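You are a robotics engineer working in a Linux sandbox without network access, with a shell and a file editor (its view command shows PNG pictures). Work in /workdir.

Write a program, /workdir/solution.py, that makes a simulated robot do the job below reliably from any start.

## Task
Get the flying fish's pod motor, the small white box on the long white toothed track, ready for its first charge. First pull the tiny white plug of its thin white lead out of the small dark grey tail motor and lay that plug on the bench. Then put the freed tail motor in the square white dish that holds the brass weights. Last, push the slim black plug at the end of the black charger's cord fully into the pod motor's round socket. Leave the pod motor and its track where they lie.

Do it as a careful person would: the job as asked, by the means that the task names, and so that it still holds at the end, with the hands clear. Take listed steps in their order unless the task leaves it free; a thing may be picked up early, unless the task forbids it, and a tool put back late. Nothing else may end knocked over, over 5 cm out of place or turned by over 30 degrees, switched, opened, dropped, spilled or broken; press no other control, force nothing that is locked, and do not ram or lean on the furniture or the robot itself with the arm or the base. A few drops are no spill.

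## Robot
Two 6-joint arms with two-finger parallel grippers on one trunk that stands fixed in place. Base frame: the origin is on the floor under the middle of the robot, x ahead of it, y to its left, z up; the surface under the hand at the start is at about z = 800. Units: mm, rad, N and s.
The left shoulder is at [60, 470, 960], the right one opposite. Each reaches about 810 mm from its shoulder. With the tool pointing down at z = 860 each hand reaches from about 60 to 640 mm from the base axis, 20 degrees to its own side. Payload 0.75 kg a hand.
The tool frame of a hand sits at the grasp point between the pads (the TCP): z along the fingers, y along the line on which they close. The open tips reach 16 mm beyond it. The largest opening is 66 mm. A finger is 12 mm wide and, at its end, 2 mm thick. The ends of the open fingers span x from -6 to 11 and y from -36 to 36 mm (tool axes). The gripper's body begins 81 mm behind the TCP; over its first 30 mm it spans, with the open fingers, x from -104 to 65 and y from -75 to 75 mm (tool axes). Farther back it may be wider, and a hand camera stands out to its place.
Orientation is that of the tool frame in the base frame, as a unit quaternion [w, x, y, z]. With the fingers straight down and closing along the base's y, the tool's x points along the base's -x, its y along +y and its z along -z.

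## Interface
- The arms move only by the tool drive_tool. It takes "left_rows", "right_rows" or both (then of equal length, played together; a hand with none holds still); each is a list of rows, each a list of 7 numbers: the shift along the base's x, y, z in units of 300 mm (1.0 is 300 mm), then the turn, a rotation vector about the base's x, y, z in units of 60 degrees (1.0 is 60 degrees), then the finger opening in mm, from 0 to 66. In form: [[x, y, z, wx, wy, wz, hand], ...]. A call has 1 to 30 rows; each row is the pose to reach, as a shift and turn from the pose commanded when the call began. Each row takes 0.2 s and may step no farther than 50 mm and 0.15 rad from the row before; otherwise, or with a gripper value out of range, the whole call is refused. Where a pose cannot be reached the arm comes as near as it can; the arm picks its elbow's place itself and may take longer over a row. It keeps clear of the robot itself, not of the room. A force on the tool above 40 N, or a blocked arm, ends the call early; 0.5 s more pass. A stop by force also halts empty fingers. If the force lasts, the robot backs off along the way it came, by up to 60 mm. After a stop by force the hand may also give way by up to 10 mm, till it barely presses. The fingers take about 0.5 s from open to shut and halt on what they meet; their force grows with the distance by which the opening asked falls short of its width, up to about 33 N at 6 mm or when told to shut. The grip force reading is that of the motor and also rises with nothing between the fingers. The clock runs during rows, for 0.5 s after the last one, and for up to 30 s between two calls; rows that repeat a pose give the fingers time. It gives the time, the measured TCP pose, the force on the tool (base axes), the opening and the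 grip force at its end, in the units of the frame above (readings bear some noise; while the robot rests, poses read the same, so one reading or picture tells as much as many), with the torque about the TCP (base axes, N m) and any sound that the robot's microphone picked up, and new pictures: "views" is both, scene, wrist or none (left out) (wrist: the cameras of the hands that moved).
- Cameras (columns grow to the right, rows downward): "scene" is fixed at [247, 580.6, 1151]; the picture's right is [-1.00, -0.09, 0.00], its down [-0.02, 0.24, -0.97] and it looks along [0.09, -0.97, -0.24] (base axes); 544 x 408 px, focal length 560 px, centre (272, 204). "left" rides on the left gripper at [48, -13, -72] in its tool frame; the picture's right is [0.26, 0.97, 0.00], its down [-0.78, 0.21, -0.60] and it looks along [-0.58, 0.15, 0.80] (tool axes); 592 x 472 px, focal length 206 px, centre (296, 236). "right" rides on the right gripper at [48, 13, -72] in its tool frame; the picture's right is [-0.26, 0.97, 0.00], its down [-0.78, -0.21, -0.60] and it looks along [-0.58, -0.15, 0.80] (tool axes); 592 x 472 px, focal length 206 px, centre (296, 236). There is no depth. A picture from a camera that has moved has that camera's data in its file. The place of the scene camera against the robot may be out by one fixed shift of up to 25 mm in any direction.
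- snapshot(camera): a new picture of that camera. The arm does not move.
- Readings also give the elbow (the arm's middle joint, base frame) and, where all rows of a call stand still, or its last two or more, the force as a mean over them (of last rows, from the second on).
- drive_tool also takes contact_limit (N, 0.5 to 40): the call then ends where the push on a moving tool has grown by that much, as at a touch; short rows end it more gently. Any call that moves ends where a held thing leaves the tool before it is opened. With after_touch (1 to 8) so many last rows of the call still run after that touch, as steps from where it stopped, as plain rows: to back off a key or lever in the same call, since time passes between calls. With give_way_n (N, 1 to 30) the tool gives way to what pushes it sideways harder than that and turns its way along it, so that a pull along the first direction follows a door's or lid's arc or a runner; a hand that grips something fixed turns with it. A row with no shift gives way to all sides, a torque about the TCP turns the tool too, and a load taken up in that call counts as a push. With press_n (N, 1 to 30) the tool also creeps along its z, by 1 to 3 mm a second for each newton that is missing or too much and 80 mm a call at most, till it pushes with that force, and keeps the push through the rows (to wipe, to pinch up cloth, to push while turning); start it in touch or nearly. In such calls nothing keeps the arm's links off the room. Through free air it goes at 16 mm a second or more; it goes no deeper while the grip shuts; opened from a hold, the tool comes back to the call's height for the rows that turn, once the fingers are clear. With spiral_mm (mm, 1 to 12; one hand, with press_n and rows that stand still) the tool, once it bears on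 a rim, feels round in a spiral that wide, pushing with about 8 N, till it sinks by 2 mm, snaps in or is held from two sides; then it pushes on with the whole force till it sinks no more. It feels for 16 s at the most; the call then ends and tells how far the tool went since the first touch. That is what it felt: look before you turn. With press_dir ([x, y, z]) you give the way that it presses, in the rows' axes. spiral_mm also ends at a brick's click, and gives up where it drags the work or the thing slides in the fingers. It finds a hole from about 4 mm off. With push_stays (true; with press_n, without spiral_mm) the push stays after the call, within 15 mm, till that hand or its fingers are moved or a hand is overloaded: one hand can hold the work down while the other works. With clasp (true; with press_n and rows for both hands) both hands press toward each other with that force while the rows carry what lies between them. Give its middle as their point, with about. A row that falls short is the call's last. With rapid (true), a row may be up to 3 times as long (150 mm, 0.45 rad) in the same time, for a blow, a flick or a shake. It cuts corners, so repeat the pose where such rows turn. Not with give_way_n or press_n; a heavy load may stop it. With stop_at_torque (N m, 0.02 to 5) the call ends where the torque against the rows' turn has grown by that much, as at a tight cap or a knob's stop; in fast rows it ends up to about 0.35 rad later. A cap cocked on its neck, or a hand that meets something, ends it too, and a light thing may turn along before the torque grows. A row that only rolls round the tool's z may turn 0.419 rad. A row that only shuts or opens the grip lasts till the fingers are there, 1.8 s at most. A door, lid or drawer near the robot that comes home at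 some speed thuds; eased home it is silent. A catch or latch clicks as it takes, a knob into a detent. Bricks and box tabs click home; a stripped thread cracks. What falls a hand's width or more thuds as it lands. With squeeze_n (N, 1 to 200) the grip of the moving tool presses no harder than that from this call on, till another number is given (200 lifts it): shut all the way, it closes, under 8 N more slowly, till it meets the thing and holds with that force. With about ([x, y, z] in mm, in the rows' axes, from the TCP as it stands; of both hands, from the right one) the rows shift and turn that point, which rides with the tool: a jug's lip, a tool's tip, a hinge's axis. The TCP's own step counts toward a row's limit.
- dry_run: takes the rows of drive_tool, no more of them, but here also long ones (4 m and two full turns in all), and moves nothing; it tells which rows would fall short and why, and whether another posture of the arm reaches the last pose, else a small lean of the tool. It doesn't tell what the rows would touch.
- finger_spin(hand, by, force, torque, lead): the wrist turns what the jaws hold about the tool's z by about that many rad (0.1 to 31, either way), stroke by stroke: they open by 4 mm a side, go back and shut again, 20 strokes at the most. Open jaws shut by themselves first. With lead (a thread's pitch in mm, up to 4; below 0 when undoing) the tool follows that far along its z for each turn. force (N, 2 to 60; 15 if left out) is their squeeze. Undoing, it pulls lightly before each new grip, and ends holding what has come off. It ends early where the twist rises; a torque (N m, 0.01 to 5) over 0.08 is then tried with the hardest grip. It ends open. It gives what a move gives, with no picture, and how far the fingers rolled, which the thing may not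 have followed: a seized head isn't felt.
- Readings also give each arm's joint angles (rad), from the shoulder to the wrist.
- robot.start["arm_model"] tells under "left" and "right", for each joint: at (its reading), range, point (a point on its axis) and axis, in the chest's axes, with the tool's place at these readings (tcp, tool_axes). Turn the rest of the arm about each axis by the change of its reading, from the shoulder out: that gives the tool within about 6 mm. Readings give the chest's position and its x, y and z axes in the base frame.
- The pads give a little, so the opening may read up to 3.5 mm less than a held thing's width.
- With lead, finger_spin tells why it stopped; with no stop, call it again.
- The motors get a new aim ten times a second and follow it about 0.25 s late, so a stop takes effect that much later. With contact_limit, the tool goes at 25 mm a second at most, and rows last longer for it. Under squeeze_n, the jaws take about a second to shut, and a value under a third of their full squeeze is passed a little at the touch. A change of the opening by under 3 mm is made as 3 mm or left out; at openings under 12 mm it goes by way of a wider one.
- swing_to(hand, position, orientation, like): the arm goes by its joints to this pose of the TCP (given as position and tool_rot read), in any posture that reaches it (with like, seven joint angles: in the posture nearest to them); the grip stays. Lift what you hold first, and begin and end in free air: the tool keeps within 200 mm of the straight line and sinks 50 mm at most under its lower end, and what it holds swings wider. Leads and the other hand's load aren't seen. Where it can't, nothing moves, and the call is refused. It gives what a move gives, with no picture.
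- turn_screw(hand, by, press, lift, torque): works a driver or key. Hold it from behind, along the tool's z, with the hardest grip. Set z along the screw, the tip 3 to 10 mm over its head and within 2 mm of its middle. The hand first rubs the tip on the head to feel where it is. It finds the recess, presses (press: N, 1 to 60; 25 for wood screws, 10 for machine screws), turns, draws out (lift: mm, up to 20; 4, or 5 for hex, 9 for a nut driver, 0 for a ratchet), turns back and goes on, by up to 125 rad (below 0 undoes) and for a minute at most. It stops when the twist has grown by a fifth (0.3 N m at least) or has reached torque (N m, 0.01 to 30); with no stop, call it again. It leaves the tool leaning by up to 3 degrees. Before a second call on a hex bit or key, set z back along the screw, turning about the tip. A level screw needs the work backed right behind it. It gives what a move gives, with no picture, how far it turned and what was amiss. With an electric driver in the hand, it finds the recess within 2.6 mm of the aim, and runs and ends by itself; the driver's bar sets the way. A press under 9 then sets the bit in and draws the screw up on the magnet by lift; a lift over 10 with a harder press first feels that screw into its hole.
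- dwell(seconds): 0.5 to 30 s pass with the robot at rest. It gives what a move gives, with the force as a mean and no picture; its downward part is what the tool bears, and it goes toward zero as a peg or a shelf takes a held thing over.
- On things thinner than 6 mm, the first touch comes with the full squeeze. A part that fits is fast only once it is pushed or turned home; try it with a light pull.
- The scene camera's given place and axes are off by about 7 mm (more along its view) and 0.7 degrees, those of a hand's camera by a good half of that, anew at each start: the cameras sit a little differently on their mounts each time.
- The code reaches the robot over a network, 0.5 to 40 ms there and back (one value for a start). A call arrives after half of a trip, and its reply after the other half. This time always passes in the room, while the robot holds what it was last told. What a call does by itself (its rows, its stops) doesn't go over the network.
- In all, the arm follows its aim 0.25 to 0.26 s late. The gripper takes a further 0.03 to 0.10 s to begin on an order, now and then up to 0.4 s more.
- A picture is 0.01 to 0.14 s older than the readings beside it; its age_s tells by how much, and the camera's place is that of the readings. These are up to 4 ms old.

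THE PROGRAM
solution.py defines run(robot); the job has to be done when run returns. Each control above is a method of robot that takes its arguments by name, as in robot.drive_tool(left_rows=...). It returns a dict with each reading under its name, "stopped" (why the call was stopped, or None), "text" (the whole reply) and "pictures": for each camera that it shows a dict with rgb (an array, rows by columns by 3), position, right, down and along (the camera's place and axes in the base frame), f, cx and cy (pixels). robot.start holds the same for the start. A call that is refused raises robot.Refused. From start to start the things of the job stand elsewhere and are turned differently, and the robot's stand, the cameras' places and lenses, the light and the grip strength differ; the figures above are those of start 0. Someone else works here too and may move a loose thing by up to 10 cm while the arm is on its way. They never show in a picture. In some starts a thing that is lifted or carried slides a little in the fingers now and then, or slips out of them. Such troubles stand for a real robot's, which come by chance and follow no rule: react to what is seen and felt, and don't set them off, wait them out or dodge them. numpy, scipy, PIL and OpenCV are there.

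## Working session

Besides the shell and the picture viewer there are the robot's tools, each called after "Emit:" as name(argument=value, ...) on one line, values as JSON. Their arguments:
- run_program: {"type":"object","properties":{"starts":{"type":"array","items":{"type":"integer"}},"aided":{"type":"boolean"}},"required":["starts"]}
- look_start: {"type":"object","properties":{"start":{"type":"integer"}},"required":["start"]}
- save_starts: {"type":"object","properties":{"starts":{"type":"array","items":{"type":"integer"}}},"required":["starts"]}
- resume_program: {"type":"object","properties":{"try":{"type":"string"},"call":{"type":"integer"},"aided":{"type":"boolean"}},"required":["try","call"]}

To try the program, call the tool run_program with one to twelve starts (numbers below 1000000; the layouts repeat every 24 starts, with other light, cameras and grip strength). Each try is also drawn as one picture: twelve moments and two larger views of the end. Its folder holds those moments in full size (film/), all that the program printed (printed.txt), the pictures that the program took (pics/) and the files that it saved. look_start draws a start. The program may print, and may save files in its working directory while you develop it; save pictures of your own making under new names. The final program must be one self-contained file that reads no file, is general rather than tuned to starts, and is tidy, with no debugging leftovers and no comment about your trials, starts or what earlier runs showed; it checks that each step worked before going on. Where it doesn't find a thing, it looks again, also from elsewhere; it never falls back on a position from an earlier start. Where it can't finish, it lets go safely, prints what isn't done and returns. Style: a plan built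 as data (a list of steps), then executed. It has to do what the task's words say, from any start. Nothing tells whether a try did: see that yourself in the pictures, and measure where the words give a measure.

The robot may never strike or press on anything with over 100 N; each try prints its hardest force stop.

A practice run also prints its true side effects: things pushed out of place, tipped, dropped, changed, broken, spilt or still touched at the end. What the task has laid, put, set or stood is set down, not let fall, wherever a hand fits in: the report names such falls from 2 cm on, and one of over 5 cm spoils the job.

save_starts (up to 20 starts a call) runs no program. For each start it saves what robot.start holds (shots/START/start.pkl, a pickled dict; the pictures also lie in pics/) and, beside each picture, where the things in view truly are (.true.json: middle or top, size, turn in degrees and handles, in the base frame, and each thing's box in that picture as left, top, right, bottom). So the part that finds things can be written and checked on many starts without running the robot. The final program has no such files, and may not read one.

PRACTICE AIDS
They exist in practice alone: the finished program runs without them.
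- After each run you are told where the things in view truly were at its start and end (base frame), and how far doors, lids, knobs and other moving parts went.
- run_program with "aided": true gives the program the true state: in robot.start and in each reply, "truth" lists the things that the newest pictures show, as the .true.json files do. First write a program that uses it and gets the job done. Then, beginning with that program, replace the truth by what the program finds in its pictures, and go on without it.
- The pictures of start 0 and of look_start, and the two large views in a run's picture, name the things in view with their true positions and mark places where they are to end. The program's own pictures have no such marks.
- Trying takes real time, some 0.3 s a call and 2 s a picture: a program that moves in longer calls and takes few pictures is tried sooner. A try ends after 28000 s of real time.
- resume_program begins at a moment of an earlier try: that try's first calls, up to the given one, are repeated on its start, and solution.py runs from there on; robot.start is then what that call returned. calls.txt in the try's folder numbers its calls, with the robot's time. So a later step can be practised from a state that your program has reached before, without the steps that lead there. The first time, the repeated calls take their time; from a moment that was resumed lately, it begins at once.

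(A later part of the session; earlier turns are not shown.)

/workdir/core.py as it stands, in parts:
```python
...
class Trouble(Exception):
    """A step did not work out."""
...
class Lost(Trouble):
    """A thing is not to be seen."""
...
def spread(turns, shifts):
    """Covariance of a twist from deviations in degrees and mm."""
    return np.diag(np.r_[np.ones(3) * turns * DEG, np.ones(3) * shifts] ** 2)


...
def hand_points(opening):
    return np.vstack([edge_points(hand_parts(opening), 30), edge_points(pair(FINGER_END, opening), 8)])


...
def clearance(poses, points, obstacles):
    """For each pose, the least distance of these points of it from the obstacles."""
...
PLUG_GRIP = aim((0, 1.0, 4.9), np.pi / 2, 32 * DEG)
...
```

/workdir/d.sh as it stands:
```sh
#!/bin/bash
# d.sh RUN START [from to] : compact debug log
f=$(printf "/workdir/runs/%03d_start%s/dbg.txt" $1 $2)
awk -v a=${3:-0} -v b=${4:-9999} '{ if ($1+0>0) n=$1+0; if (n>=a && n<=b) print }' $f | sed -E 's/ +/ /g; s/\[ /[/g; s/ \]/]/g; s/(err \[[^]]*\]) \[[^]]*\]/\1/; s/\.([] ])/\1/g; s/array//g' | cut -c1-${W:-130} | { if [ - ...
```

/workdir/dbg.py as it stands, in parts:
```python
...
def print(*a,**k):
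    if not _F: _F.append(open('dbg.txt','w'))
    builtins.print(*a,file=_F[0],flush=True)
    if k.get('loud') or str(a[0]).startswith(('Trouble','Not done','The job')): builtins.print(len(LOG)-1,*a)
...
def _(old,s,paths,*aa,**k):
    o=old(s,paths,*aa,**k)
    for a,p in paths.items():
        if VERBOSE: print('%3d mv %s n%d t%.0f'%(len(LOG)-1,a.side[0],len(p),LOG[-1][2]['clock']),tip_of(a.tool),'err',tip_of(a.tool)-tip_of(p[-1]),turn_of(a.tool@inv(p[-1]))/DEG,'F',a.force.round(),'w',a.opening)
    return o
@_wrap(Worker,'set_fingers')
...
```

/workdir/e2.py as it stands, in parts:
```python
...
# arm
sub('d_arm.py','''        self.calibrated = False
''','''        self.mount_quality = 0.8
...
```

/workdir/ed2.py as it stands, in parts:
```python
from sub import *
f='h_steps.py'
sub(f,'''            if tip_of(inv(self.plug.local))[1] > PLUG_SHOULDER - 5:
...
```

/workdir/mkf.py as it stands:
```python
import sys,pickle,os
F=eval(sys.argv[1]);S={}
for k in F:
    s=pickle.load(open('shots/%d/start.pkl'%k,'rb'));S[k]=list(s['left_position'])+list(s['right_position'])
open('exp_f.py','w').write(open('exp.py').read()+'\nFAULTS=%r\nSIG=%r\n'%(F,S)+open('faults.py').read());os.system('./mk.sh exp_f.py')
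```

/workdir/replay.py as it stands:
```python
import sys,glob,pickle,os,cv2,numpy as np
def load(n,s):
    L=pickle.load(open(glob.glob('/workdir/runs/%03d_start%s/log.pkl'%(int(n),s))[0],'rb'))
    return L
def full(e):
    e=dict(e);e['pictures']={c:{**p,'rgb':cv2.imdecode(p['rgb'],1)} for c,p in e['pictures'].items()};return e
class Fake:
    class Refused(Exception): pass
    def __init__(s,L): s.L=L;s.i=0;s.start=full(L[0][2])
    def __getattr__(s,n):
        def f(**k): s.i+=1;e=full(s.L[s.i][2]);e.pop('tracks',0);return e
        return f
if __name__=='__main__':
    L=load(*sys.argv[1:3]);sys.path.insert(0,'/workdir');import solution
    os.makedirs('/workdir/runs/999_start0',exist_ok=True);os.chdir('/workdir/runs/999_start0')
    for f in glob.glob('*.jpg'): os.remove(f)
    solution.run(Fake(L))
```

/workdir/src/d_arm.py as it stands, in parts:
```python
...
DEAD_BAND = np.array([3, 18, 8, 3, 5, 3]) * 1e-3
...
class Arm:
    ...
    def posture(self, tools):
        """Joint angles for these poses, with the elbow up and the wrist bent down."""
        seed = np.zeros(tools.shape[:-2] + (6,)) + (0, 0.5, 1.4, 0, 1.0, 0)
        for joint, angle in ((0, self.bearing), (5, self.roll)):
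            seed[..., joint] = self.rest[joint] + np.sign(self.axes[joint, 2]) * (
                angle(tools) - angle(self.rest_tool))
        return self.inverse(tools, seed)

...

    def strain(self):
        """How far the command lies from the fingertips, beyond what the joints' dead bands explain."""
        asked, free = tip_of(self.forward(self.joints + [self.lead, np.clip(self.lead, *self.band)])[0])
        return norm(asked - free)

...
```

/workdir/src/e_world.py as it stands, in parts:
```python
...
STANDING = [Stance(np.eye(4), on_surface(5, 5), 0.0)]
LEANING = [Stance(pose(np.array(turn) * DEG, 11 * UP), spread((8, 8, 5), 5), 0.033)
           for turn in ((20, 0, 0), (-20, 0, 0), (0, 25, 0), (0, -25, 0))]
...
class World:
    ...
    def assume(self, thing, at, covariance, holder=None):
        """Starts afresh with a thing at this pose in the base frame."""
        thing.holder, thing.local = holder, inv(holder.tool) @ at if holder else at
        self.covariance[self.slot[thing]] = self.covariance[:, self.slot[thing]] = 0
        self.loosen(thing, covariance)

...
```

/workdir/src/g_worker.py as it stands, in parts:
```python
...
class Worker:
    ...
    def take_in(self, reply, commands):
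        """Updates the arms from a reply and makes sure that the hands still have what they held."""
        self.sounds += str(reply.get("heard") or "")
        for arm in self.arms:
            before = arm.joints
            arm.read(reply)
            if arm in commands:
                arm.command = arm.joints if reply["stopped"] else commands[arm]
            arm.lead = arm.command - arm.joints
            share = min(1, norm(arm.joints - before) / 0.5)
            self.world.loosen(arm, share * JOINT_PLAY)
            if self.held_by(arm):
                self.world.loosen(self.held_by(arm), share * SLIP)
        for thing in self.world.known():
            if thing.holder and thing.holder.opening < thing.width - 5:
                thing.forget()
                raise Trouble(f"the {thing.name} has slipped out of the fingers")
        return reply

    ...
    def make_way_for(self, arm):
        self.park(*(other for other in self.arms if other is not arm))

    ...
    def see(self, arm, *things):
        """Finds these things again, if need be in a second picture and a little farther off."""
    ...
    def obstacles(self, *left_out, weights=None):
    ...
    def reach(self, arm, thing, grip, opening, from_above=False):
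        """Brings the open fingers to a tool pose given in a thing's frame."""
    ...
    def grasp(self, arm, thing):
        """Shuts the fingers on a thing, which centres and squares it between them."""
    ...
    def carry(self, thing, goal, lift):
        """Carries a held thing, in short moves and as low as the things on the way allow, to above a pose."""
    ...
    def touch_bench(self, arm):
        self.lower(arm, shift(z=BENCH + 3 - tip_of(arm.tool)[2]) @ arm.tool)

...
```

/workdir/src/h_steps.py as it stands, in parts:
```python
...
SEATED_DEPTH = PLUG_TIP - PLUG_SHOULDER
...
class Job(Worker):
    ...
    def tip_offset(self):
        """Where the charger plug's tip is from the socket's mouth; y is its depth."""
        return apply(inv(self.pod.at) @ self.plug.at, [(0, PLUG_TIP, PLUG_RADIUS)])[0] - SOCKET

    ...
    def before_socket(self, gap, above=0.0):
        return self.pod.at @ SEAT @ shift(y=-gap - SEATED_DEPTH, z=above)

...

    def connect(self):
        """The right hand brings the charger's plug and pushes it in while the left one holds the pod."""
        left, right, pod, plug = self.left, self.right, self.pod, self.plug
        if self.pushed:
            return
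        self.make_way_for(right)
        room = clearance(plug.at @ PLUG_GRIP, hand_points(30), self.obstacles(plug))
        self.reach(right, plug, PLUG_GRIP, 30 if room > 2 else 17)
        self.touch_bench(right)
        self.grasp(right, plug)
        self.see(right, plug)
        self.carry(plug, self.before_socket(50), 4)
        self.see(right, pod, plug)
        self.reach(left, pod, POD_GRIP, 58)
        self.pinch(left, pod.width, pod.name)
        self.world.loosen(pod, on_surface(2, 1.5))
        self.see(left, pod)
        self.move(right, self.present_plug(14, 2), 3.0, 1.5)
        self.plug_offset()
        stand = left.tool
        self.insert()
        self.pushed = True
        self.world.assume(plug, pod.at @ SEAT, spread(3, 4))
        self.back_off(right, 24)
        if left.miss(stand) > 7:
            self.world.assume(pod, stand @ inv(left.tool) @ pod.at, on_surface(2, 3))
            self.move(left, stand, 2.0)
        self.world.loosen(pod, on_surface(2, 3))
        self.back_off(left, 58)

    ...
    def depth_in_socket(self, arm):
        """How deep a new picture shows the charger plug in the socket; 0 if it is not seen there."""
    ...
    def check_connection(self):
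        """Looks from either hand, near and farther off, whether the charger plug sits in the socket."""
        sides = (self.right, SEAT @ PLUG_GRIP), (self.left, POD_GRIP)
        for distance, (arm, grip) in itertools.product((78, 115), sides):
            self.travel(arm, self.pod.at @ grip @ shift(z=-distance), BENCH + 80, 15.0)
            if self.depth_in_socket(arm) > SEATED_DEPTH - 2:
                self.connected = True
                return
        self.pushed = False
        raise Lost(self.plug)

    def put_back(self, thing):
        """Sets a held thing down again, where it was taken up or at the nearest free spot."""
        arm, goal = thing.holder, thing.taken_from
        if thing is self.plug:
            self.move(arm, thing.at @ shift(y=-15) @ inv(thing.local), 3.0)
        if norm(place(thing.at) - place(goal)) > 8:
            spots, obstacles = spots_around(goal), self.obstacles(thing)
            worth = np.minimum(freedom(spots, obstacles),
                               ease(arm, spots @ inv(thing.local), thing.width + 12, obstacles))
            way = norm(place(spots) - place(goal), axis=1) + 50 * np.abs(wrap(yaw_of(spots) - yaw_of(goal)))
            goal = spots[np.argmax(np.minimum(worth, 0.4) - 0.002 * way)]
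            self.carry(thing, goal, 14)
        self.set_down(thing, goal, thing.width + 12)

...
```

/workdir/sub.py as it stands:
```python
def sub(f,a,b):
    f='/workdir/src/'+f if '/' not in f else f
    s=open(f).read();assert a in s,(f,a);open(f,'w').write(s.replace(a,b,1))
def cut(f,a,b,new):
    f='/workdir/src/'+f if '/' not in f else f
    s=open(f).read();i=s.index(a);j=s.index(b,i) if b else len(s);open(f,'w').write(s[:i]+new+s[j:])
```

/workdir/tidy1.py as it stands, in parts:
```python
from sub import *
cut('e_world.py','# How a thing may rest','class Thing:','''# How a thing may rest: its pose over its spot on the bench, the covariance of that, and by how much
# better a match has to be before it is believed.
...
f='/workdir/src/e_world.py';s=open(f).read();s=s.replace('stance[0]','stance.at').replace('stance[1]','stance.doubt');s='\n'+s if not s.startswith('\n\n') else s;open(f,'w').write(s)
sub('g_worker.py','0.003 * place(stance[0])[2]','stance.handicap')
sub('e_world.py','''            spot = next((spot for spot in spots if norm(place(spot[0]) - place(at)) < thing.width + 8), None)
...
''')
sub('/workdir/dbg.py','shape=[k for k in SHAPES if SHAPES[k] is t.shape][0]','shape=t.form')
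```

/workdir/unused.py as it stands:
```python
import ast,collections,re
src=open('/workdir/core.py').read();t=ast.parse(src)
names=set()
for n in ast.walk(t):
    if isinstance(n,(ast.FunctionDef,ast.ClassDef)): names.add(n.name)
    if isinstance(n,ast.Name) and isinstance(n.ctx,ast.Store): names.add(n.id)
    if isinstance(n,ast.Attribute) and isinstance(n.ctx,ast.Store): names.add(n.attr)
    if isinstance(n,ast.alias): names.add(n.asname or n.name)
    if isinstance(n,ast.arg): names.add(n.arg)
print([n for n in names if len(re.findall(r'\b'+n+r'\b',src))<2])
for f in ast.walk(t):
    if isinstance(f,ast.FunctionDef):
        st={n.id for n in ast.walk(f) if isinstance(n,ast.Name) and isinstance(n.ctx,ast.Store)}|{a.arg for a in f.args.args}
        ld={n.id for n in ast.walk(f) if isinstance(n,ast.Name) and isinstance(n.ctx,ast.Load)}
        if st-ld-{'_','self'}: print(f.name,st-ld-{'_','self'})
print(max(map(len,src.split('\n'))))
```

```bash
cd /workdir; python3 - <<'EOF'
from replay import *
np.set_printoptions(precision=2,suppress=True,linewidth=200)
L=load(29,0)
print(np.array(L[0][2]['arm_model']['right']['range']).T)
for i in range(240,255):
    n,kw,e=L[i]
    r=kw.get('right_rows')
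    print(i,np.array(e['right_joint angles']),e['right_position'],len(r) if r else None,(np.array(r[-1][:6])*([300]*3+[60]*3)).round() if r else '',[l for l in e['text'].split('\n') if not l.startswith(('left','right','chest','clock'))])
print(L[249][2]['text'][-600:])
EOF
W=140 ./d.sh 29 1 | sed -n '/INJECT weak/,$p' | grep -v ' mv l' | grep -v search | head -75
```

```text
[[-3.05 -1.82  0.    0.03 -3.05 -1.83 -3.05]
 [ 3.05  1.22  0.    3.11  3.05  2.2   3.05]]
240 [ 0.62 -0.47  0.    2.24 -0.22  1.1   0.63] [298.7, -347.8, 1006.6] 1 [0. 0. 0. 0. 0. 0.] []
241 [ 0.62 -0.47  0.    2.24 -0.22  1.1   0.63] [298.4, -347.8, 1006.7] None  []
242 [0.92 0.1  0.   2.2  0.26 0.15 1.98] [320.1, -114.5, 898.2] 29 [  21.  235. -112.   56.   21.  -66.] []
243 [0.94 0.12 0.   2.2  0.12 0.06 2.16] [325.2, -104.1, 902.7] 2 [ 4. 11.  5.  3. -2. -2.] []
244 [ 0.94  0.23  0.    2.24 -0.34  0.02  2.64] [316.5, -118.1, 845.7] 3 [ -9. -15. -60.  -5.   3.  -1.] []
245 [ 0.95  0.24  0.    2.25 -0.67  0.17  2.97] [315.6, -150.1, 825.2] 5 [  2. -35. -19. -10.   2.  -4.] []
246 [ 0.95  0.23  0.    2.23 -0.65  0.45  2.95] [322.1, -196.0, 822.3] 10 [  7. -50.  -5. -15.   1.  -6.] []
247 [ 0.95  0.24  0.    2.25 -0.65  1.03  2.93] [299.2, -314.8, 834.5] 16 [ -19. -113.   18.  -31.    3.  -12.] []
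248 [ 0.95  0.19  0.    2.26 -0.26  2.05  2.55] [164.0, -401.2, 973.2] 29 [-139.  -85.  137.  -43.   43.  -18.] []
249 [ 0.95  0.2   0.    2.26 -0.28  2.19  2.58] [162.6, -404.2, 1000.0] 3 [ -1.  -2.  60. -19.   2.  -0.] []
250 [ 0.96  0.2   0.    2.25 -0.28  2.19  2.58] [162.8, -403.4, 1000.3] 29 [-27.  87. 190. -28.  -2.  -1.] []
251 [ 0.96  0.2   0.    2.25 -0.28  2.19  2.58] [162.9, -403.2, 1000.3] 23 [ 171.  276. -103. -105.   56.  -52.] []
252 [ 0.96  0.14  0.    2.25 -0.29  2.19  2.57] [161.6, -405.1, 1007.8] 2 [-14. -18.  36.  11.  -6.   2.] []
253 [ 1.01  0.13  0.    2.26 -0.27  2.19  2.61] [155.3, -401.6, 1007.8] 29 [-137.    6.   55.  -41.  -70.  -13.] []
254 [ 0.99  0.1   0.    2.28 -0.27  2.19  2.71] [153.9, -407.1, 1010.4] 10 [114. -74. -10. -34. -48. -29.] []
.6, -404.2, 1000.0]
right_tool_rot: [-0.266, -0.513, -0.513, 0.635]
right_wrist_force: [-3.8, -4.8, 2.5]
right_torque: [0.44, -0.1, -0.01]
right_grip_width: 29.7
right_grip_force: 0.1
right_joint angles: [0.951, 0.197, 0.0, 2.257, -0.281, 2.185, 2.576]
right_elbow: [128.1, -374.1, 1241.9]
right hand out of reach, approached as far as the arm can: row 2 (row 2: joint 5 at its end (1 is at the shoulder); short by 13.0 mm and 0.07 rad)
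right joints allow a turn about the tool's z of: [0.349, -5.585]
chest position: [0.1, -0.0, 960.0]
chest axes: [[1.0, 0.0, 0.0], [0.0, 1.0, 0.0], [0.0, 0.0, 1.0]]
Trouble INJECT weak grip
== push t 372.2
224 mv r n5 t374 [341.6 -2 826.3] err [1.8 -4.8 -2.1] F [-10 -20 3] w 8.5
225 mv r n3 t376 [338.3 4.3 825.7] err [-1.6 1.5 -2.7] F [-6 -11 2] w 8.9
226 mv r n2 t377 [336.8 3.5 825.4] err [-3 0.8 -2.9] F [6 12 -4] w 8.9
227 mv r n3 t378 [339.4 1.7 827.6] err [-0.4 -1.1 -0.8] F [-1 0 -6] w 8.9
228 mv r n1 t379 [339.4 3.6 827.9] err [-0.4 0.9 -0.5] F [8 10 -4] w 8.9
229 mv r n1 t380 [339.2 3 827.1] err [-0.2 -0.6 -0.8] F [2 2 -5] w 8.9
== depth_in_socket t 381.8
231 look r | pod d121 q0.83 s0.58 e2.8/0.6 m2
 -> 9.944999508660407
== push t 382.5
232 mv r n2 t384 [340.2 3.6 828.3] err [-0 -1.6 -0.1] F [-12 -15 2] w 7.8
233 mv r n1 t385 [341 4.5 828.1] err [0.8 -0.7 -0.3] F [-13 -16 2] w 7.8
234 mv r n1 t386 [340.5 4.5 827.5] err [0.2 -0.7 -0.9] F [6 5 -3] w 7.8
235 mv r n1 t387 [340.1 4.3 827.2] err [-0.2 -0.9 -1.2] F [6 3 -2] w 7.8
236 mv r n1 t388 [340.3 5.3 827.6] err [0.1 0 -0.8] F [5 4 -1] w 7.8
237 mv r n1 t389 [340.6 5.3 827.9] err [0.3 0 0.3] F [5 7 -2] w 7.8
== depth_in_socket t 388.7
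238 look r | pod d122 q0.80 s0.56 e0.8/0.2 m0
 -> 9.807044942116075
 -> True
239 fingers r 24 -> 23.7 0.1 [339.1 6.1 828.6] F [1 1 -4]
240 mv r n5 t393 [338.4 5.5 847.5] err [-0.8 -0.6 -6.1] F [-0 -1 -9] w 24.1
241 mv r n3 t394 [341.3 -8.9 881.9] err [2.2 3.8 4.6] F [12 14 -4] w 24.1
242 fingers l 58 -> 57.7 0.1 [344.3 47.2 825] F [3 -3 -1]
== check_connection t 398.6
245 mv r n2 t400 [341.4 -37.7 898.3] err [-0.5 1.8 2.4] F [11 14 -3] w 24.1
== depth_in_socket t 399.7
246 look r | pod d203 q0.73 s0.98 e3.4/0.7 m1 | tail d232 q0.58 s0.80 e6.2/1.0 m6 | char d173 q0.60 s1.00 e9.5/3.2 m5
 -> 2.936370928861095
== depth_in_socket t 402.2
248 look l | pod d205 q0.88 s1.00 e9.5/1.1 m7 | char d212 q0.54 s1.00 e0.7/0.3 m0
 -> 5.590838525931105
249 mv r n2 t405 [346.3 -59 928.7] err [-0.2 1.4 0.9] F [11 12 -3] w 24.1
== depth_in_socket t 404.6
250 look r | pod d238 q0.74 s1.00 e1.5/0.2 m0 | tail d264 q0.51 s0.83 e1.3/0.4 m2 | char d204 q0.63 s1.00 e0.4/0.3 m0
 -> 3.9788117027797156
== depth_in_socket t 407.2
252 look l | pod d240 q0.89 s1.00 e0.7/0.2 m0 | tail d237 q0.68 s0.64 e2.0/0.1 m4 | char d243 q0.55 s1.00 e0.2/0.2 m0
 -> 5.556452435992426
Trouble on the way to push the charger's plug into the pod motor's socket: the charger plug is not to be seen
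== clear_hands t 407.9
253 mv r n27 t415 [290.1 -276.7 988.3] err [-4.9 5.3 3.3] F [8 12 5] w 24.1
== survey t 420.9
255 mv r n8 t424 [484.1 -194.4 974.1] err [2.2 -5.4 -10.9] F [-17 -11 -7] w 65.9
256 look l | dish d257 q0.83 s1.00 e2.7/1.2 m0 | tail d250 q0.70 s1.00 e2.6/0.7 m0
257 look r
258 mv r n5 t437 [354.9 -247.1 992.5] err [3 1.8 7.5] F [13 10 4] w 65.9
259 look l | pod d273 q0.94 s1.00 e1.9/0.9 m1 | dish d324 q0.77 s1.00 e2.4/0.3 m1 | tail d307 q0.53 s1.00 e0.6/0.5 m1
260 look r
== connect t 440.9
262 mv r n27 t450 [349.3 -31.8 886.8] err [-4.3 -1.5 -8.2] F [4 2 6] w 30.0
263 mv r n2 t451 [354.1 -30.7 842.9] err [0.5 -0.4 -0.2] F [3 4 6] w 30.0
264 look r | char d134 q0.51 s1.00 e19.3/4.3 m11 | pod d138 q0.05 s0.75 e1.1/1.6 m1 X
265 mv r n2 t454 [351.3 -31.5 840.2] err [-1.9 0.6 -2.9] F [-2 -1 -9] w 30.0
266 look r | char d132 q0.67 s1.00 e1.0/0.4 m0 | pod d146 q0.24 s0.83 e6.8/4.2 m32 X
267 mv r n4 t456 [354.4 -16.2 819.4] err [1.8 0.7 0.8] F [-5 -7 3] w 30.0
268 look r | char d110 q0.62 s1.00 e1.5/0.0 m1 | pod d121 q0.19 s0.84 e7.1/5.7 m29 X
269 mv r n2 t458 [350.4 -17 818.3] err [-1.9 0.2 -0.2] F [10 12 -6] w 30.0
270 look r | char d108 q0.63 s1.00 e0.2/0.3 m0 | pod d120 q0.28 s0.74 e6.8/4.0 m25 X
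271 mv r n4 t461 [350.9 -9.3 806.1] err [-1.2 -0.5 1.1] F [-11 -13 4] w 30.0
272 mv r n1 t462 [352 -8.3 804.7] err [-0 0.5 -0.3] F [-10 -12 4] w 30.0
273 look r | char d94 q0.61 s1.00 e1.3/0.2 m1 | pod d103 q0.24 s0.73 e7.4/2.9 m24 X
274 mv r n1 t464 [353.2 -7.4 804.1] err [0.6 1 1.9] F [-4 -5 4] w 30.0
275 mv r n2 t465 [354.7 -6.9 803.2] err [2.2 1.4 3.5] F [4 4 5] w 30.0
276 mv r n3 t466 [353.4 -8.1 798.9] err [0.8 0.2 1.7] F [3 4 6] w 30.0
277 mv r n2 t468 [352.5 -8.7 795] err [-0.1 -0.4 0.3] F [-0 -2 5] w 30.0
278 mv r n1 t469 [352.7 -7.9 793.2] err [0.1 0.4 1] F [-2 -3 5] w 30.0
279 mv r n2 t470 [353.4 -7.5 792] err [0.8 0.8 2.3] F [2 1 5] w 30.0
280 mv r n2 t471 [354 -8.1 788.7] err [1.4 0.2 1.5] F [4 3 4] w 30.0
281 mv r n2 t472 [352.6 -8.9 786.1] err [-0 -0.5 1.4] F [-8 -8 4] w 30.0
Trouble on the way to push the charger's plug into the pod motor's socket: the right hand finds nothing under it
== clear_hands t 472.0
282 fingers r 30 -> 30.0 0.0 [352.6 -8.8 786.1] F [-7 -7 4]
```

```bash
cd /workdir; cat > ed3.py <<'EOF'
from sub import *
f='h_steps.py'
cut(f,'    def connect(self):','''        self.see(right, pod, plug)
        self.reach(left, pod''','''    def take_plug(self):
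        """Picks the charger's plug up and brings it before the socket, unless it hangs in there."""
        right, plug = self.right, self.plug
        self.make_way_for(right)
        room = clearance(plug.at @ PLUG_GRIP, hand_points(30), self.obstacles(plug))
        self.reach(right, plug, PLUG_GRIP, 30 if room > 2 else 17)
        if norm(self.tip_offset()) < SEATED_DEPTH + 3:
            self.grasp(right, plug)
            return
        self.touch_bench(right)
        self.grasp(right, plug)
        self.see(right, plug)
        self.carry(plug, self.before_socket(50), 4)

    def connect(self):
        """The right hand brings the charger's plug and pushes it in while the left one holds the pod."""
        left, right, pod, plug = self.left, self.right, self.pod, self.plug
        if self.pushed:
            return
        self.take_plug()
''')
cut(f,'''            if self.depth_in_socket(arm) > SEATED_DEPTH - 2:''','    def put_back','''            depth = self.depth_in_socket(arm)
            self.pushed = self.connected = depth > SEATED_DEPTH - 2
            if self.connected:
                return
            if depth > 1 and arm is self.right:
                self.world.assume(self.plug, self.before_socket(-depth), spread(4, 2))
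                raise Trouble("the charger plug is only part way in")
        raise Lost(self.plug)

''')
sub('e_world.py','spread((8, 8, 5), 5), 0.033','spread((8, 8, 5), (5, 5, 9)), 0.033')
sub('g_worker.py','''            if arm in commands:
                arm.command = arm.joints if reply["stopped"] else commands[arm]
            arm.lead = arm.command - arm.joints
''','''            if arm in commands:
                arm.command = arm.joints if reply["stopped"] else commands[arm]
            arm.update_lead()
''')
sub('d_arm.py','''    def strain(self):''','''    def update_lead(self):
        """Notes how the command leads the joints; starts afresh if the arm has taken another posture."""
        if np.abs(self.command - self.joints).max() > 0.2:
            self.command, self.band = self.joints, np.array([-DEAD_BAND, DEAD_BAND])
        self.lead = self.command - self.joints

    def strain(self):''')
sub('/workdir/dbg.py',"'F',a.force.round(),'w',a.opening)\n    return o","'F',a.force.round(),'w',a.opening,'L%.0f'%(1000*abs(a.lead).max()))\n    return o")
EOF
python3 ed3.py; grep -n "def review" -A14 src/d_arm.py | head -5; python3 mkf.py "{0:['slide2'],1:['slide4','shove'],3:['slide4','shove'],5:['slide2']}"; python3 unused.py; sed -n '/def take_plug/,/def insert/p' src/h_steps.py
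```

```text
172:    def review(self, moved):
173-        """Learns the edges of the dead bands from how far the joints trail their command in free air."""
174-        far = np.abs(moved) > 0.05
175-        for edge, way in enumerate((-1, 1)):
176-            slid = (self.way == way) & (way * moved > 0.004)
[]
on_pod_outline {'x'}
110
    def take_plug(self):
        """Picks the charger's plug up and brings it before the socket, unless it hangs in there."""
        right, plug = self.right, self.plug
        self.make_way_for(right)
        room = clearance(plug.at @ PLUG_GRIP, hand_points(30), self.obstacles(plug))
        self.reach(right, plug, PLUG_GRIP, 30 if room > 2 else 17)
        if norm(self.tip_offset()) < SEATED_DEPTH + 3:
            self.grasp(right, plug)
            return
        self.touch_bench(right)
        self.grasp(right, plug)
        self.see(right, plug)
        self.carry(plug, self.before_socket(50), 4)

    def connect(self):
        """The right hand brings the charger's plug and pushes it in while the left one holds the pod."""
        left, right, pod, plug = self.left, self.right, self.pod, self.plug
        if self.pushed:
            return
        self.take_plug()
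        self.see(right, pod, plug)
        self.reach(left, pod, POD_GRIP, 58)
        self.pinch(left, pod.width, pod.name)
        self.world.loosen(pod, on_surface(2, 1.5))
        self.see(left, pod)
        self.move(right, self.present_plug(14, 2), 3.0, 1.5)
        self.plug_offset()
        stand = left.tool
        self.insert()
        self.pushed = True
        self.world.assume(plug, pod.at @ SEAT, spread(3, 4))
        self.back_off(right, 24)
        if left.miss(stand) > 7:
            self.world.assume(pod, stand @ inv(left.tool) @ pod.at, on_surface(2, 3))
            self.move(left, stand, 2.0)
        self.world.loosen(pod, on_surface(2, 3))
        self.back_off(left, 58)

    def insert(self):
```

Emit:
run_program(starts=[0,1,3,5], aided=true)

```text
start 0: the program ran to its end; ended at 551 s after 342 calls; force stops 1, the hardest at 40 N; side effects: none; picture: runs/030_start0/film.png
truly, at the start (base frame, mm): tail motor middle [490.0, -130.0, 813.0], turned 0.0 degrees; parts dish middle [459.0, -18.0, 811.0], turned 95.0 degrees; charger plug middle [370.0, -261.0, 805.0], turned 0.0 degrees; pod motor middle [354.0, -24.0, 823.0], turned 0.0 degrees; toothed track middle [350.0, -25.0, 802.0], slid to -0.0 (shut -130.0, open 140.0); brass ballast weight middle [439.0, -20.0, 811.0], turned 95.0 degrees; brass ballast weight middle [457.0, 2.0, 811.0], turned 95.0 degrees; brass ballast weight middle [481.0, -36.0, 811.0], turned 95.0 degrees; rocker arm middle [490.0, -130.0, 840.0], turned to 0.0 degrees (shut 0.0, open 35.0); battery lid catch middle [493.0, 177.0, 832.0], slid to 0.0 (shut 0.0, open 7.0); charger cord middle [346.0, -399.0, 803.0]; battery lid middle [496.0, 210.0, 829.0], turned to -0.0 degrees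 (shut 0.0, open 105.0); dive key middle [536.0, 177.0, 829.0], slid to -0.0 (shut 0.0, open 2.0); tail lead middle [524.0, -117.0, 804.0]; climb key middle [559.0, 177.0, 829.0], slid to -0.0 (shut 0.0, open 2.0); remote control middle [530.0, 210.0, 814.0], turned -90.0 degrees
truly, at the end (base frame, mm): tail lead plug middle [471.0, -167.0, 803.0], turned 33.0 degrees; tail motor middle [459.0, 6.0, 817.0], turned 95.0 degrees; parts dish middle [459.0, -18.0, 811.0], turned 94.0 degrees; charger plug middle [346.0, -62.0, 830.0], turned 0.0 degrees; pod motor middle [357.0, -25.0, 823.0], turned 0.0 degrees; charger cord middle [341.0, -347.0, 806.0]; pod power switch middle [350.0, -18.0, 843.0], slid to -0.0 (shut 0.0, open 6.0); battery charger middle [509.0, -447.0, 815.0], turned -2.0 degrees; remote control middle [530.0, 210.0, 814.0], turned -90.0 degrees; toothed track middle [352.0, -26.0, 802.0], slid to -0.1 (shut -130.0, open 140.0); tail lead middle [525.0, -111.0, 803.0]; brass ballast weight middle [439.0, -21.0, 811.0], turned 94.0 degrees; brass ballast weight middle [481.0, -38.0, 811.0], turned 94.0 degrees; rocker arm middle [459.0, 6.0, 844.0], turned to -0.0 degrees (shut 0.0, open 35.0); brass ballast weight middle [467.0, -23.0, 811.0], turned 94.0 degrees
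truly, parts that move: toothed track slides from -130 (shut) to 140 (open) mm: -0 at the start, -0.1 to -0 on the way, -0.1 at the end; rocker arm turns from 0 (shut) to 35 (open) degrees: 0 at the start, 0 to 0 on the way, -0 at the end; battery lid catch slides from 0 (shut) to 7 (open) mm: 0 at the start, 0 to 0 on the way, 0 at the end; battery lid turns from 0 (shut) to 105 (open) degrees: -0 at the start, -0 to -0 on the way, -0 at the end; dive key slides from 0 (shut) to 2 (open) mm: -0 at the start, -0 to -0 on the way, -0 at the end; climb key slides from 0 (shut) to 2 (open) mm: -0 at the start, -0 to -0 on the way, -0 at the end; tail right key slides from 0 (shut) to 2 (open) mm: -0 at the start, -0 to -0 on the way, -0 at the end; pod power switch slides from 0 (shut) to 6 (open) mm: 0 at the start, 0 to 0 on the way, -0 at the end
-1 Trouble INJECT 0 ['slide2']
157 Trouble on the way to push the charger's plug into the pod motor's socket: the right fingers stand at 12.3 mm on the charger plug
234 Trouble INJECT weak grip
254 Trouble on the way to push the charger's plug into the pod motor's socket: the charger plug has slid too far back between the fingers
342 The job is done.

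start 1: the program ran to its end; ended at 603 s after 344 calls; force stops 0; side effects: none; picture: runs/030_start1/film.png
truly, at the start (base frame, mm): tail motor middle [490.0, -80.0, 813.0], turned 0.0 degrees; parts dish middle [458.0, 76.0, 811.0], turned -76.0 degrees; charger plug middle [370.0, -211.0, 805.0], turned 0.0 degrees; pod motor middle [354.0, 26.0, 823.0], turned 0.0 degrees; toothed track middle [350.0, 25.0, 802.0], slid to -0.0 (shut -130.0, open 140.0); brass ballast weight middle [434.0, 91.0, 811.0], turned -76.0 degrees; brass ballast weight middle [463.0, 57.0, 811.0], turned -76.0 degrees; brass ballast weight middle [477.0, 81.0, 811.0], turned -76.0 degrees; rocker arm middle [490.0, -80.0, 840.0], turned to 0.0 degrees (shut 0.0, open 35.0); charger cord middle [346.0, -349.0, 803.0]; battery lid catch middle [493.0, 227.0, 832.0], slid to 0.0 (shut 0.0, open 7.0); battery lid middle [496.0, 260.0, 829.0], turned to -0.0 degrees (shut 0.0, open 105.0); dive key middle [536.0, 227.0, 829.0], slid to -0.0 (shut 0.0, open 2.0); tail lead middle [521.0, -62.0, 804.0]; climb key middle [559.0, 227.0, 829.0], slid to -0.0 (shut 0.0, open 2.0); remote control middle [530.0, 260.0, 814.0], turned -90.0 degrees
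truly, at the end (base frame, mm): tail motor middle [434.0, 69.0, 817.0], turned 14.0 degrees; parts dish middle [459.0, 74.0, 811.0], turned -75.0 degrees; charger plug middle [352.0, -11.0, 830.0], turned 0.0 degrees; pod motor middle [363.0, 26.0, 823.0], turned -1.0 degrees; charger cord middle [349.0, -296.0, 805.0]; battery lid catch middle [493.0, 227.0, 832.0], slid to 0.0 (shut 0.0, open 7.0); battery lid middle [496.0, 260.0, 829.0], turned to -0.0 degrees (shut 0.0, open 105.0); pod power switch middle [356.0, 33.0, 843.0], slid to 0.0 (shut 0.0, open 6.0); rocker arm middle [434.0, 69.0, 844.0], turned to -0.0 degrees (shut 0.0, open 35.0); battery charger middle [509.0, -397.0, 815.0], turned -2.0 degrees; dive key middle [536.0, 227.0, 829.0], slid to -0.0 (shut 0.0, open 2.0); remote control middle [530.0, 260.0, 814.0], turned -90.0 degrees; tail right key middle [548.0, 281.0, 829.0], slid to -0.0 (shut 0.0, open 2.0); brass ballast weight middle [460.0, 94.0, 811.0], turned -75.0 degrees; tail left key middle [548.0, 303.0, 829.0], slid to -0.0 (shut 0.0, open 2.0); climb key middle [559.0, 227.0, 829.0], slid to -0.0 (shut 0.0, open 2.0)
truly, parts that move: toothed track slides from -130 (shut) to 140 (open) mm: -0 at the start, -0 to 0.4 on the way, 0.4 at the end; rocker arm turns from 0 (shut) to 35 (open) degrees: 0 at the start, 0 to 0 on the way, -0 at the end; battery lid catch slides from 0 (shut) to 7 (open) mm: 0 at the start, 0 to 0 on the way, 0 at the end; battery lid turns from 0 (shut) to 105 (open) degrees: -0 at the start, -0 to -0 on the way, -0 at the end; dive key slides from 0 (shut) to 2 (open) mm: -0 at the start, -0 to -0 on the way, -0 at the end; climb key slides from 0 (shut) to 2 (open) mm: -0 at the start, -0 to -0 on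 the way, -0 at the end; tail right key slides from 0 (shut) to 2 (open) mm: -0 at the start, -0 to -0 on the way, -0 at the end; tail left key slides from 0 (shut) to 2 (open) mm: -0 at the start, -0 to -0 on the way, -0 at the end
-1 Trouble INJECT 1 ['slide4', 'shove']
221 Trouble INJECT weak grip
251 Trouble on the way to push the charger's plug into the pod motor's socket: the charger plug is not to be seen
265 Trouble on the way to push the charger's plug into the pod motor's socket: the charger plug is not to be seen
331 Trouble INJECT shove
344 The job is done.

start 3: the program ran to its end; ended at 501 s after 302 calls; force stops 0; side effects: none; picture: runs/030_start3/film.png
truly, at the start (base frame, mm): tail motor middle [490.0, -130.0, 813.0], turned 0.0 degrees; parts dish middle [494.0, 79.0, 811.0], turned 80.0 degrees; charger plug middle [370.0, -261.0, 805.0], turned 0.0 degrees; pod motor middle [354.0, -24.0, 823.0], turned 0.0 degrees; pod power switch middle [347.0, -16.0, 843.0], slid to 0.0 (shut 0.0, open 6.0); toothed track middle [350.0, -25.0, 802.0], slid to -0.0 (shut -130.0, open 140.0); brass ballast weight middle [474.0, 83.0, 811.0], turned 80.0 degrees; rocker arm middle [490.0, -130.0, 840.0], turned to 0.0 degrees (shut 0.0, open 35.0); brass ballast weight middle [498.0, 99.0, 811.0], turned 80.0 degrees; brass ballast weight middle [510.0, 56.0, 811.0], turned 80.0 degrees; battery lid catch middle [493.0, 177.0, 832.0], slid to 0.0 (shut 0.0, open 7.0); charger cord middle [346.0, -399.0, 803.0]; battery lid middle [496.0, 210.0, 829.0], turned to -0.0 degrees (shut 0.0, open 105.0); dive key middle [536.0, 177.0, 829.0], slid to -0.0 (shut 0.0, open 2.0); tail lead middle [524.0, -111.0, 804.0]; climb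 key middle [559.0, 177.0, 829.0], slid to -0.0 (shut 0.0, open 2.0)
truly, at the end (base frame, mm): tail motor middle [499.0, 102.0, 817.0], turned 80.0 degrees; parts dish middle [496.0, 78.0, 811.0], turned 80.0 degrees; charger plug middle [350.0, -57.0, 830.0], turned 0.0 degrees; pod motor middle [360.0, -20.0, 823.0], turned 0.0 degrees; charger cord middle [346.0, -347.0, 805.0]; battery lid middle [496.0, 210.0, 829.0], turned to -0.0 degrees (shut 0.0, open 105.0); battery lid catch middle [493.0, 177.0, 832.0], slid to 0.0 (shut 0.0, open 7.0); pod power switch middle [353.0, -13.0, 843.0], slid to 0.0 (shut 0.0, open 6.0); remote control middle [530.0, 210.0, 814.0], turned -90.0 degrees; rocker arm middle [499.0, 102.0, 844.0], turned to -0.1 degrees (shut 0.0, open 35.0); dive key middle [536.0, 177.0, 829.0], slid to -0.0 (shut 0.0, open 2.0); toothed track middle [356.0, -21.0, 802.0], slid to -0.1 (shut -130.0, open 140.0); brass ballast weight middle [476.0, 82.0, 811.0], turned 80.0 degrees; climb key middle [559.0, 177.0, 829.0], slid to -0.0 (shut 0.0, open 2.0); brass ballast weight middle [502.0, 74.0, 811.0], turned 80.0 degrees; tail lead middle [534.0, -99.0, 803.0]
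truly, parts that move: pod power switch slides from 0 (shut) to 6 (open) mm: 0 at the start, 0 to 0 on the way, 0 at the end; toothed track slides from -130 (shut) to 140 (open) mm: -0 at the start, -0.1 to -0 on the way, -0.1 at the end; rocker arm turns from 0 (shut) to 35 (open) degrees: 0 at the start, -0.1 to 0 on the way, -0.1 at the end; battery lid catch slides from 0 (shut) to 7 (open) mm: 0 at the start, 0 to 0 on the way, 0 at the end; battery lid turns from 0 (shut) to 105 (open) degrees: -0 at the start, -0 to -0 on the way, -0 at the end; dive key slides from 0 (shut) to 2 (open) mm: -0 at the start, -0 to -0 on the way, -0 at the end; climb key slides from 0 (shut) to 2 (open) mm: -0 at the start, -0 to -0 on the way, -0 at the end; remote power switch slides from 0 (shut) to 8 (open) mm: 0 at the start, 0 to 0 on the way, 0 at the end
-1 Trouble INJECT 3 ['slide4', 'shove']
197 Trouble INJECT weak grip
210 Trouble on the way to push the charger's plug into the pod motor's socket: the charger plug has slid too far back between the fingers
289 Trouble INJECT shove
302 The job is done.

start 5: the program ran to its end; ended at 549 s after 352 calls; force stops 0; side effects: none; picture: runs/030_start5/film.png
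truly, at the start (base frame, mm): tail lead plug middle [490.0, -169.0, 817.0], turned 0.0 degrees; tail motor middle [490.0, -130.0, 813.0], turned 0.0 degrees; parts dish middle [595.0, 81.0, 811.0], turned -2.0 degrees; charger plug middle [370.0, -261.0, 805.0], turned 0.0 degrees; pod motor middle [354.0, -24.0, 823.0], turned 0.0 degrees; charger cord middle [346.0, -399.0, 803.0]; battery charger middle [509.0, -447.0, 815.0], turned -2.0 degrees; toothed track middle [350.0, -25.0, 802.0], slid to -0.0 (shut -130.0, open 140.0); rocker arm middle [490.0, -130.0, 840.0], turned to 0.0 degrees (shut 0.0, open 35.0); battery lid catch middle [493.0, 177.0, 832.0], slid to 0.0 (shut 0.0, open 7.0); tail lead middle [522.0, -113.0, 804.0]; battery lid middle [496.0, 210.0, 829.0], turned to -0.0 degrees (shut 0.0, open 105.0); dive key middle [536.0, 177.0, 829.0], slid to -0.0 (shut 0.0, open 2.0); remote power switch middle [527.0, 214.0, 831.0], slid to 0.0 (shut 0.0, open 8.0); climb key middle [559.0, 177.0, 829.0], slid to -0.0 (shut 0.0, open 2.0); brass ballast weight middle [574.0, 62.0, 811.0], turned -2.0 degrees
truly, at the end (base frame, mm): tail motor middle [574.0, 80.0, 817.0], turned -1.0 degrees; parts dish middle [600.0, 80.0, 811.0], turned -2.0 degrees; charger plug middle [350.0, -61.0, 830.0], turned 0.0 degrees; pod motor middle [360.0, -24.0, 823.0], turned 0.0 degrees; charger cord middle [344.0, -350.0, 805.0]; battery lid middle [496.0, 210.0, 829.0], turned to -0.0 degrees (shut 0.0, open 105.0); battery lid catch middle [493.0, 177.0, 832.0], slid to 0.0 (shut 0.0, open 7.0); remote power switch middle [527.0, 214.0, 831.0], slid to 0.0 (shut 0.0, open 8.0); tail left key middle [548.0, 253.0, 829.0], slid to -0.0 (shut 0.0, open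 2.0); pod power switch middle [353.0, -17.0, 843.0], slid to -0.0 (shut 0.0, open 6.0); tail right key middle [548.0, 231.0, 829.0], slid to -0.0 (shut 0.0, open 2.0); remote control middle [530.0, 210.0, 814.0], turned -90.0 degrees; dive key middle [536.0, 177.0, 829.0], slid to -0.0 (shut 0.0, open 2.0); battery charger middle [509.0, -447.0, 815.0], turned -2.0 degrees; channel switch middle [560.0, 206.0, 831.0], slid to 8.0 (shut 0.0, open 8.0); toothed track middle [356.0, -25.0, 802.0], slid to -0.1 (shut -130.0, open 140.0)
truly, parts that move: toothed track slides from -130 (shut) to 140 (open) mm: -0 at the start, -0.1 to -0 on the way, -0.1 at the end; rocker arm turns from 0 (shut) to 35 (open) degrees: 0 at the start, 0 to 0 on the way, 0 at the end; battery lid catch slides from 0 (shut) to 7 (open) mm: 0 at the start, 0 to 0 on the way, 0 at the end; battery lid turns from 0 (shut) to 105 (open) degrees: -0 at the start, -0 to -0 on the way, -0 at the end; dive key slides from 0 (shut) to 2 (open) mm: -0 at the start, -0 to -0 on the way, -0 at the end; remote power switch slides from 0 (shut) to 8 (open) mm: 0 at the start, 0 to 0 on the way, 0 at the end; climb key slides from 0 (shut) to 2 (open) mm: -0 at the start, -0 to -0 on the way, -0 at the end; channel switch slides from 0 (shut) to 8 (open) mm: 8 at the start, 8 to 8 on the way, 8 at the end
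-1 Trouble INJECT 5 ['slide2']
218 Trouble INJECT weak grip
238 Trouble on the way to push the charger's plug into the pod motor's socket: the charger plug has slid too far back between the fingers
352 The job is done.
```

```bash
cd /workdir; W=140 ./d.sh 30 0 1 14 | grep -E 'search char|look'; W=140 ./d.sh 30 0 136 182 | grep -v ' mv l'; for s in 0 1 3 5; do grep -o ' L[0-9]*' runs/030_start$s/dbg.txt | tr -d ' L' | sort -n | tail -3 | tr '\n' ' '; echo; done
```

```text
 2 look l
 search char 0.49/1.00@549,254,-34 0.48/0.71@591,242,-73 0.47/1.00@465,-73,-63
 3 look r | dish d305 q0.95 s0.63 e4.0/2.9 m2 | tail d282 q0.63 s1.00 e5.0/2.0 m4
 search char 0.47/1.00@487,-130,179 0.43/0.87@429,-67,-85 0.41/1.00@454,-65,94
 5 look l | dish d329 q0.77 s0.83 e1.5/0.1 m0
 search char 0.45/0.98@451,-80,-67 0.38/1.00@482,-152,-170 0.36/0.62@531,198,-55
 6 look r | pod d338 q0.86 s0.74 e2.6/0.4 m1 | dish d379 q0.82 s0.74 e1.5/0.4 m2
 search char 0.71/1.00@361,-261,-1 0.33/0.81@492,-66,-64 0.32/1.00@360,-259,179
 10 look r | tail d165 q0.65 s1.00 e3.5/1.1 m1 | pod d252 q0.69 s0.72 e1.7/1.1 m6
 12 look r | tail d138 q0.61 s1.00 e0.8/0.3 m1
136 mv r n3 t248 [456 6.4 818.4] err [1.6 2.6 5.5] F [2 4 8] w 21.0 L37
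137 mv r n1 t249 [456 6.5 818.6] err [-0 0.1 0.2] F [-5 -8 4] w 21.0 L41
138 fingers r 31 -> 31.1 0.0 [455.8 6.8 818.6] F [-6 -10 2]
139 mv r n5 t252 [455.9 8 840.9] err [0.1 1.2 -2.7] F [-1 -1 -8] w 31.1 L58
140 mv r n3 t253 [442.5 10.1 877.9] err [1.1 3.1 5.2] F [14 22 -3] w 31.1 L59
141 look r | tail d181 q0.58 s0.89 e3.2/0.9 m1 | dish d185 q0.81 s0.74 e3.1/1.3 m6
== survey t 254.1
== connect t 254.1
142 mv r n1 t256 [443.8 13.2 899.7] err [1.3 2.4 4.7] F [-0 -3 -7] w 31.1 L61
144 mv r n55 t268 [354.1 -288.6 902.7] err [-7 -3.4 7.7] F [14 4 -2] w 31.1 L33
145 mv r n2 t269 [358.3 -285.7 886.5] err [-2.8 -0.5 -8.5] F [-11 -2 2] w 31.1 L36
146 mv r n2 t270 [360.3 -286.6 842.1] err [-0.8 -1.4 -0.8] F [3 1 7] w 31.1 L43
147 look r | char d152 q0.69 s1.00 e3.1/1.2 m1
148 mv r n4 t273 [361.5 -271.7 816.7] err [0.1 -1.3 -1.6] F [-9 -5 5] w 31.1 L30
149 look r | char d125 q0.70 s1.00 e0.4/0.3 m0
150 mv r n4 t275 [361.4 -261.8 805.2] err [-0.1 0.2 0.5] F [-9 -5 6] w 31.1 L38
151 look r | char d112 q0.68 s1.00 e0.2/0.0 m0
152 mv r n1 t277 [362.1 -261.6 804.6] err [0.4 0.3 0.8] F [-7 -3 6] w 31.1 L37
153 mv r n2 t278 [360.6 -262.1 802.1] err [-1.1 -0.2 0.8] F [1 -0 8] w 31.1 L38
154 mv r n2 t280 [360.7 -261.9 801.9] err [-0.9 -0.1 3.1] F [-13 -10 18] w 30.5 L47
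155 mv r n2 t281 [360.8 -261.8 802] err [-0.9 0 5.7] F [-16 -12 24] w 30.5 L55
156 mv r n1 t282 [360.5 -261.9 802] err [-0.3 -0.1 0] F [-8 -8 13] w 30.0 L33
 ! 157 stopped in row 1 (right hand): the force on the tool passed its limit at 40 N (the readings are from after the stop); the commanded p
157 fingers r 0 -> 12.3 2.9 [359.2 -261.2 802.4] F [-1 -2 -1]
Trouble on the way to push the charger's plug into the pod motor's socket: the right fingers stand at 12.3 mm on the charger plug
== clear_hands t 282.7
158 fingers r 24 -> 24.1 0.2 [358.7 -260.3 802.7] F [-2 1 1]
159 mv r n5 t286 [361.6 -257.7 832] err [2.9 2.6 4.3] F [-1 1 -11] w 24.1 L24
160 mv r n3 t287 [365.6 -277.4 863.7] err [3.8 -1.1 2] F [-1 2 -9] w 24.1 L24
161 mv r n2 t288 [367.5 -277.1 897.9] err [1.9 0.3 2.9] F [4 2 -8] w 24.1 L17
162 mv r n27 t294 [297.6 -280.7 986.4] err [2.6 1.3 1.4] F [9 9 2] w 24.1 L40
== survey t 294.1
== connect t 294.1
163 mv r n27 t300 [352.8 -284.2 884.2] err [-8.5 1.6 -10.8] F [3 2 6] w 30.2 L9
164 mv r n2 t301 [361.4 -286 901.2] err [0.1 -0.3 6.2] F [-1 3 -10] w 30.2 L24
165 mv r n3 t303 [362.7 -286.2 845.9] err [1.3 -0.5 3] F [3 -2 7] w 30.2 L11
166 look r | char d156 q0.69 s1.00 e2.4/1.3 m0
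167 mv r n4 t305 [360 -270.1 818.4] err [-1 1 0.1] F [-10 -4 3] w 30.2 L10
168 look r | char d126 q0.73 s1.00 e0.4/0.2 m0
169 mv r n4 t308 [363.6 -262.8 805.9] err [2.8 -0.1 1.2] F [-3 -2 6] w 30.2 L10
170 mv r n1 t308 [359.1 -263.5 803.3] err [-1.7 -0.7 -1.4] F [3 -0 4] w 30.2 L9
171 mv r n1 t309 [359.4 -262.6 803.7] err [-1.3 0.1 -1] F [-6 -1 4] w 30.2 L6
172 mv r n1 t310 [362.3 -262.7 807.1] err [1.5 0 2.4] F [10 4 -8] w 30.2 L20
173 mv r n1 t311 [360.5 -263.5 805] err [-0.3 -0.8 0.3] F [-11 -4 3] w 30.2 L12
174 look r | char d112 q0.69 s1.00 e0.6/0.2 m0
175 mv r n1 t313 [362.2 -263.1 804.9] err [1.3 0.4 0.7] F [1 -1 4] w 30.2 L10
176 mv r n2 t314 [361.8 -263.7 802.7] err [0.9 -0.1 1] F [-4 2 4] w 30.2 L11
177 mv r n2 t315 [362 -263.3 802.1] err [1.1 0.2 3] F [3 -1 12] w 30.2 L15
178 mv r n2 t316 [362.3 -263.4 802.1] err [1.4 0.2 5.5] F [1 -5 19] w 30.8 L23
179 mv r n1 t317 [362.1 -263.5 802.1] err [-0.1 -0.1 0] F [2 -2 10] w 30.5 L8
180 fingers r 0 -> 7.6 33.1 [360.2 -263.4 802.2] F [-1 -2 6]
181 look r | char d109 q0.72 s0.39 e0.4/0.3 m0
182 mv r n3 t321 [360.6 -262.7 831.7] err [0.1 0.7 0.8] F [6 1 -7] w 7.6 L22
66 72 76 
86 86 91 
80 82 84 
80 81 85 
```

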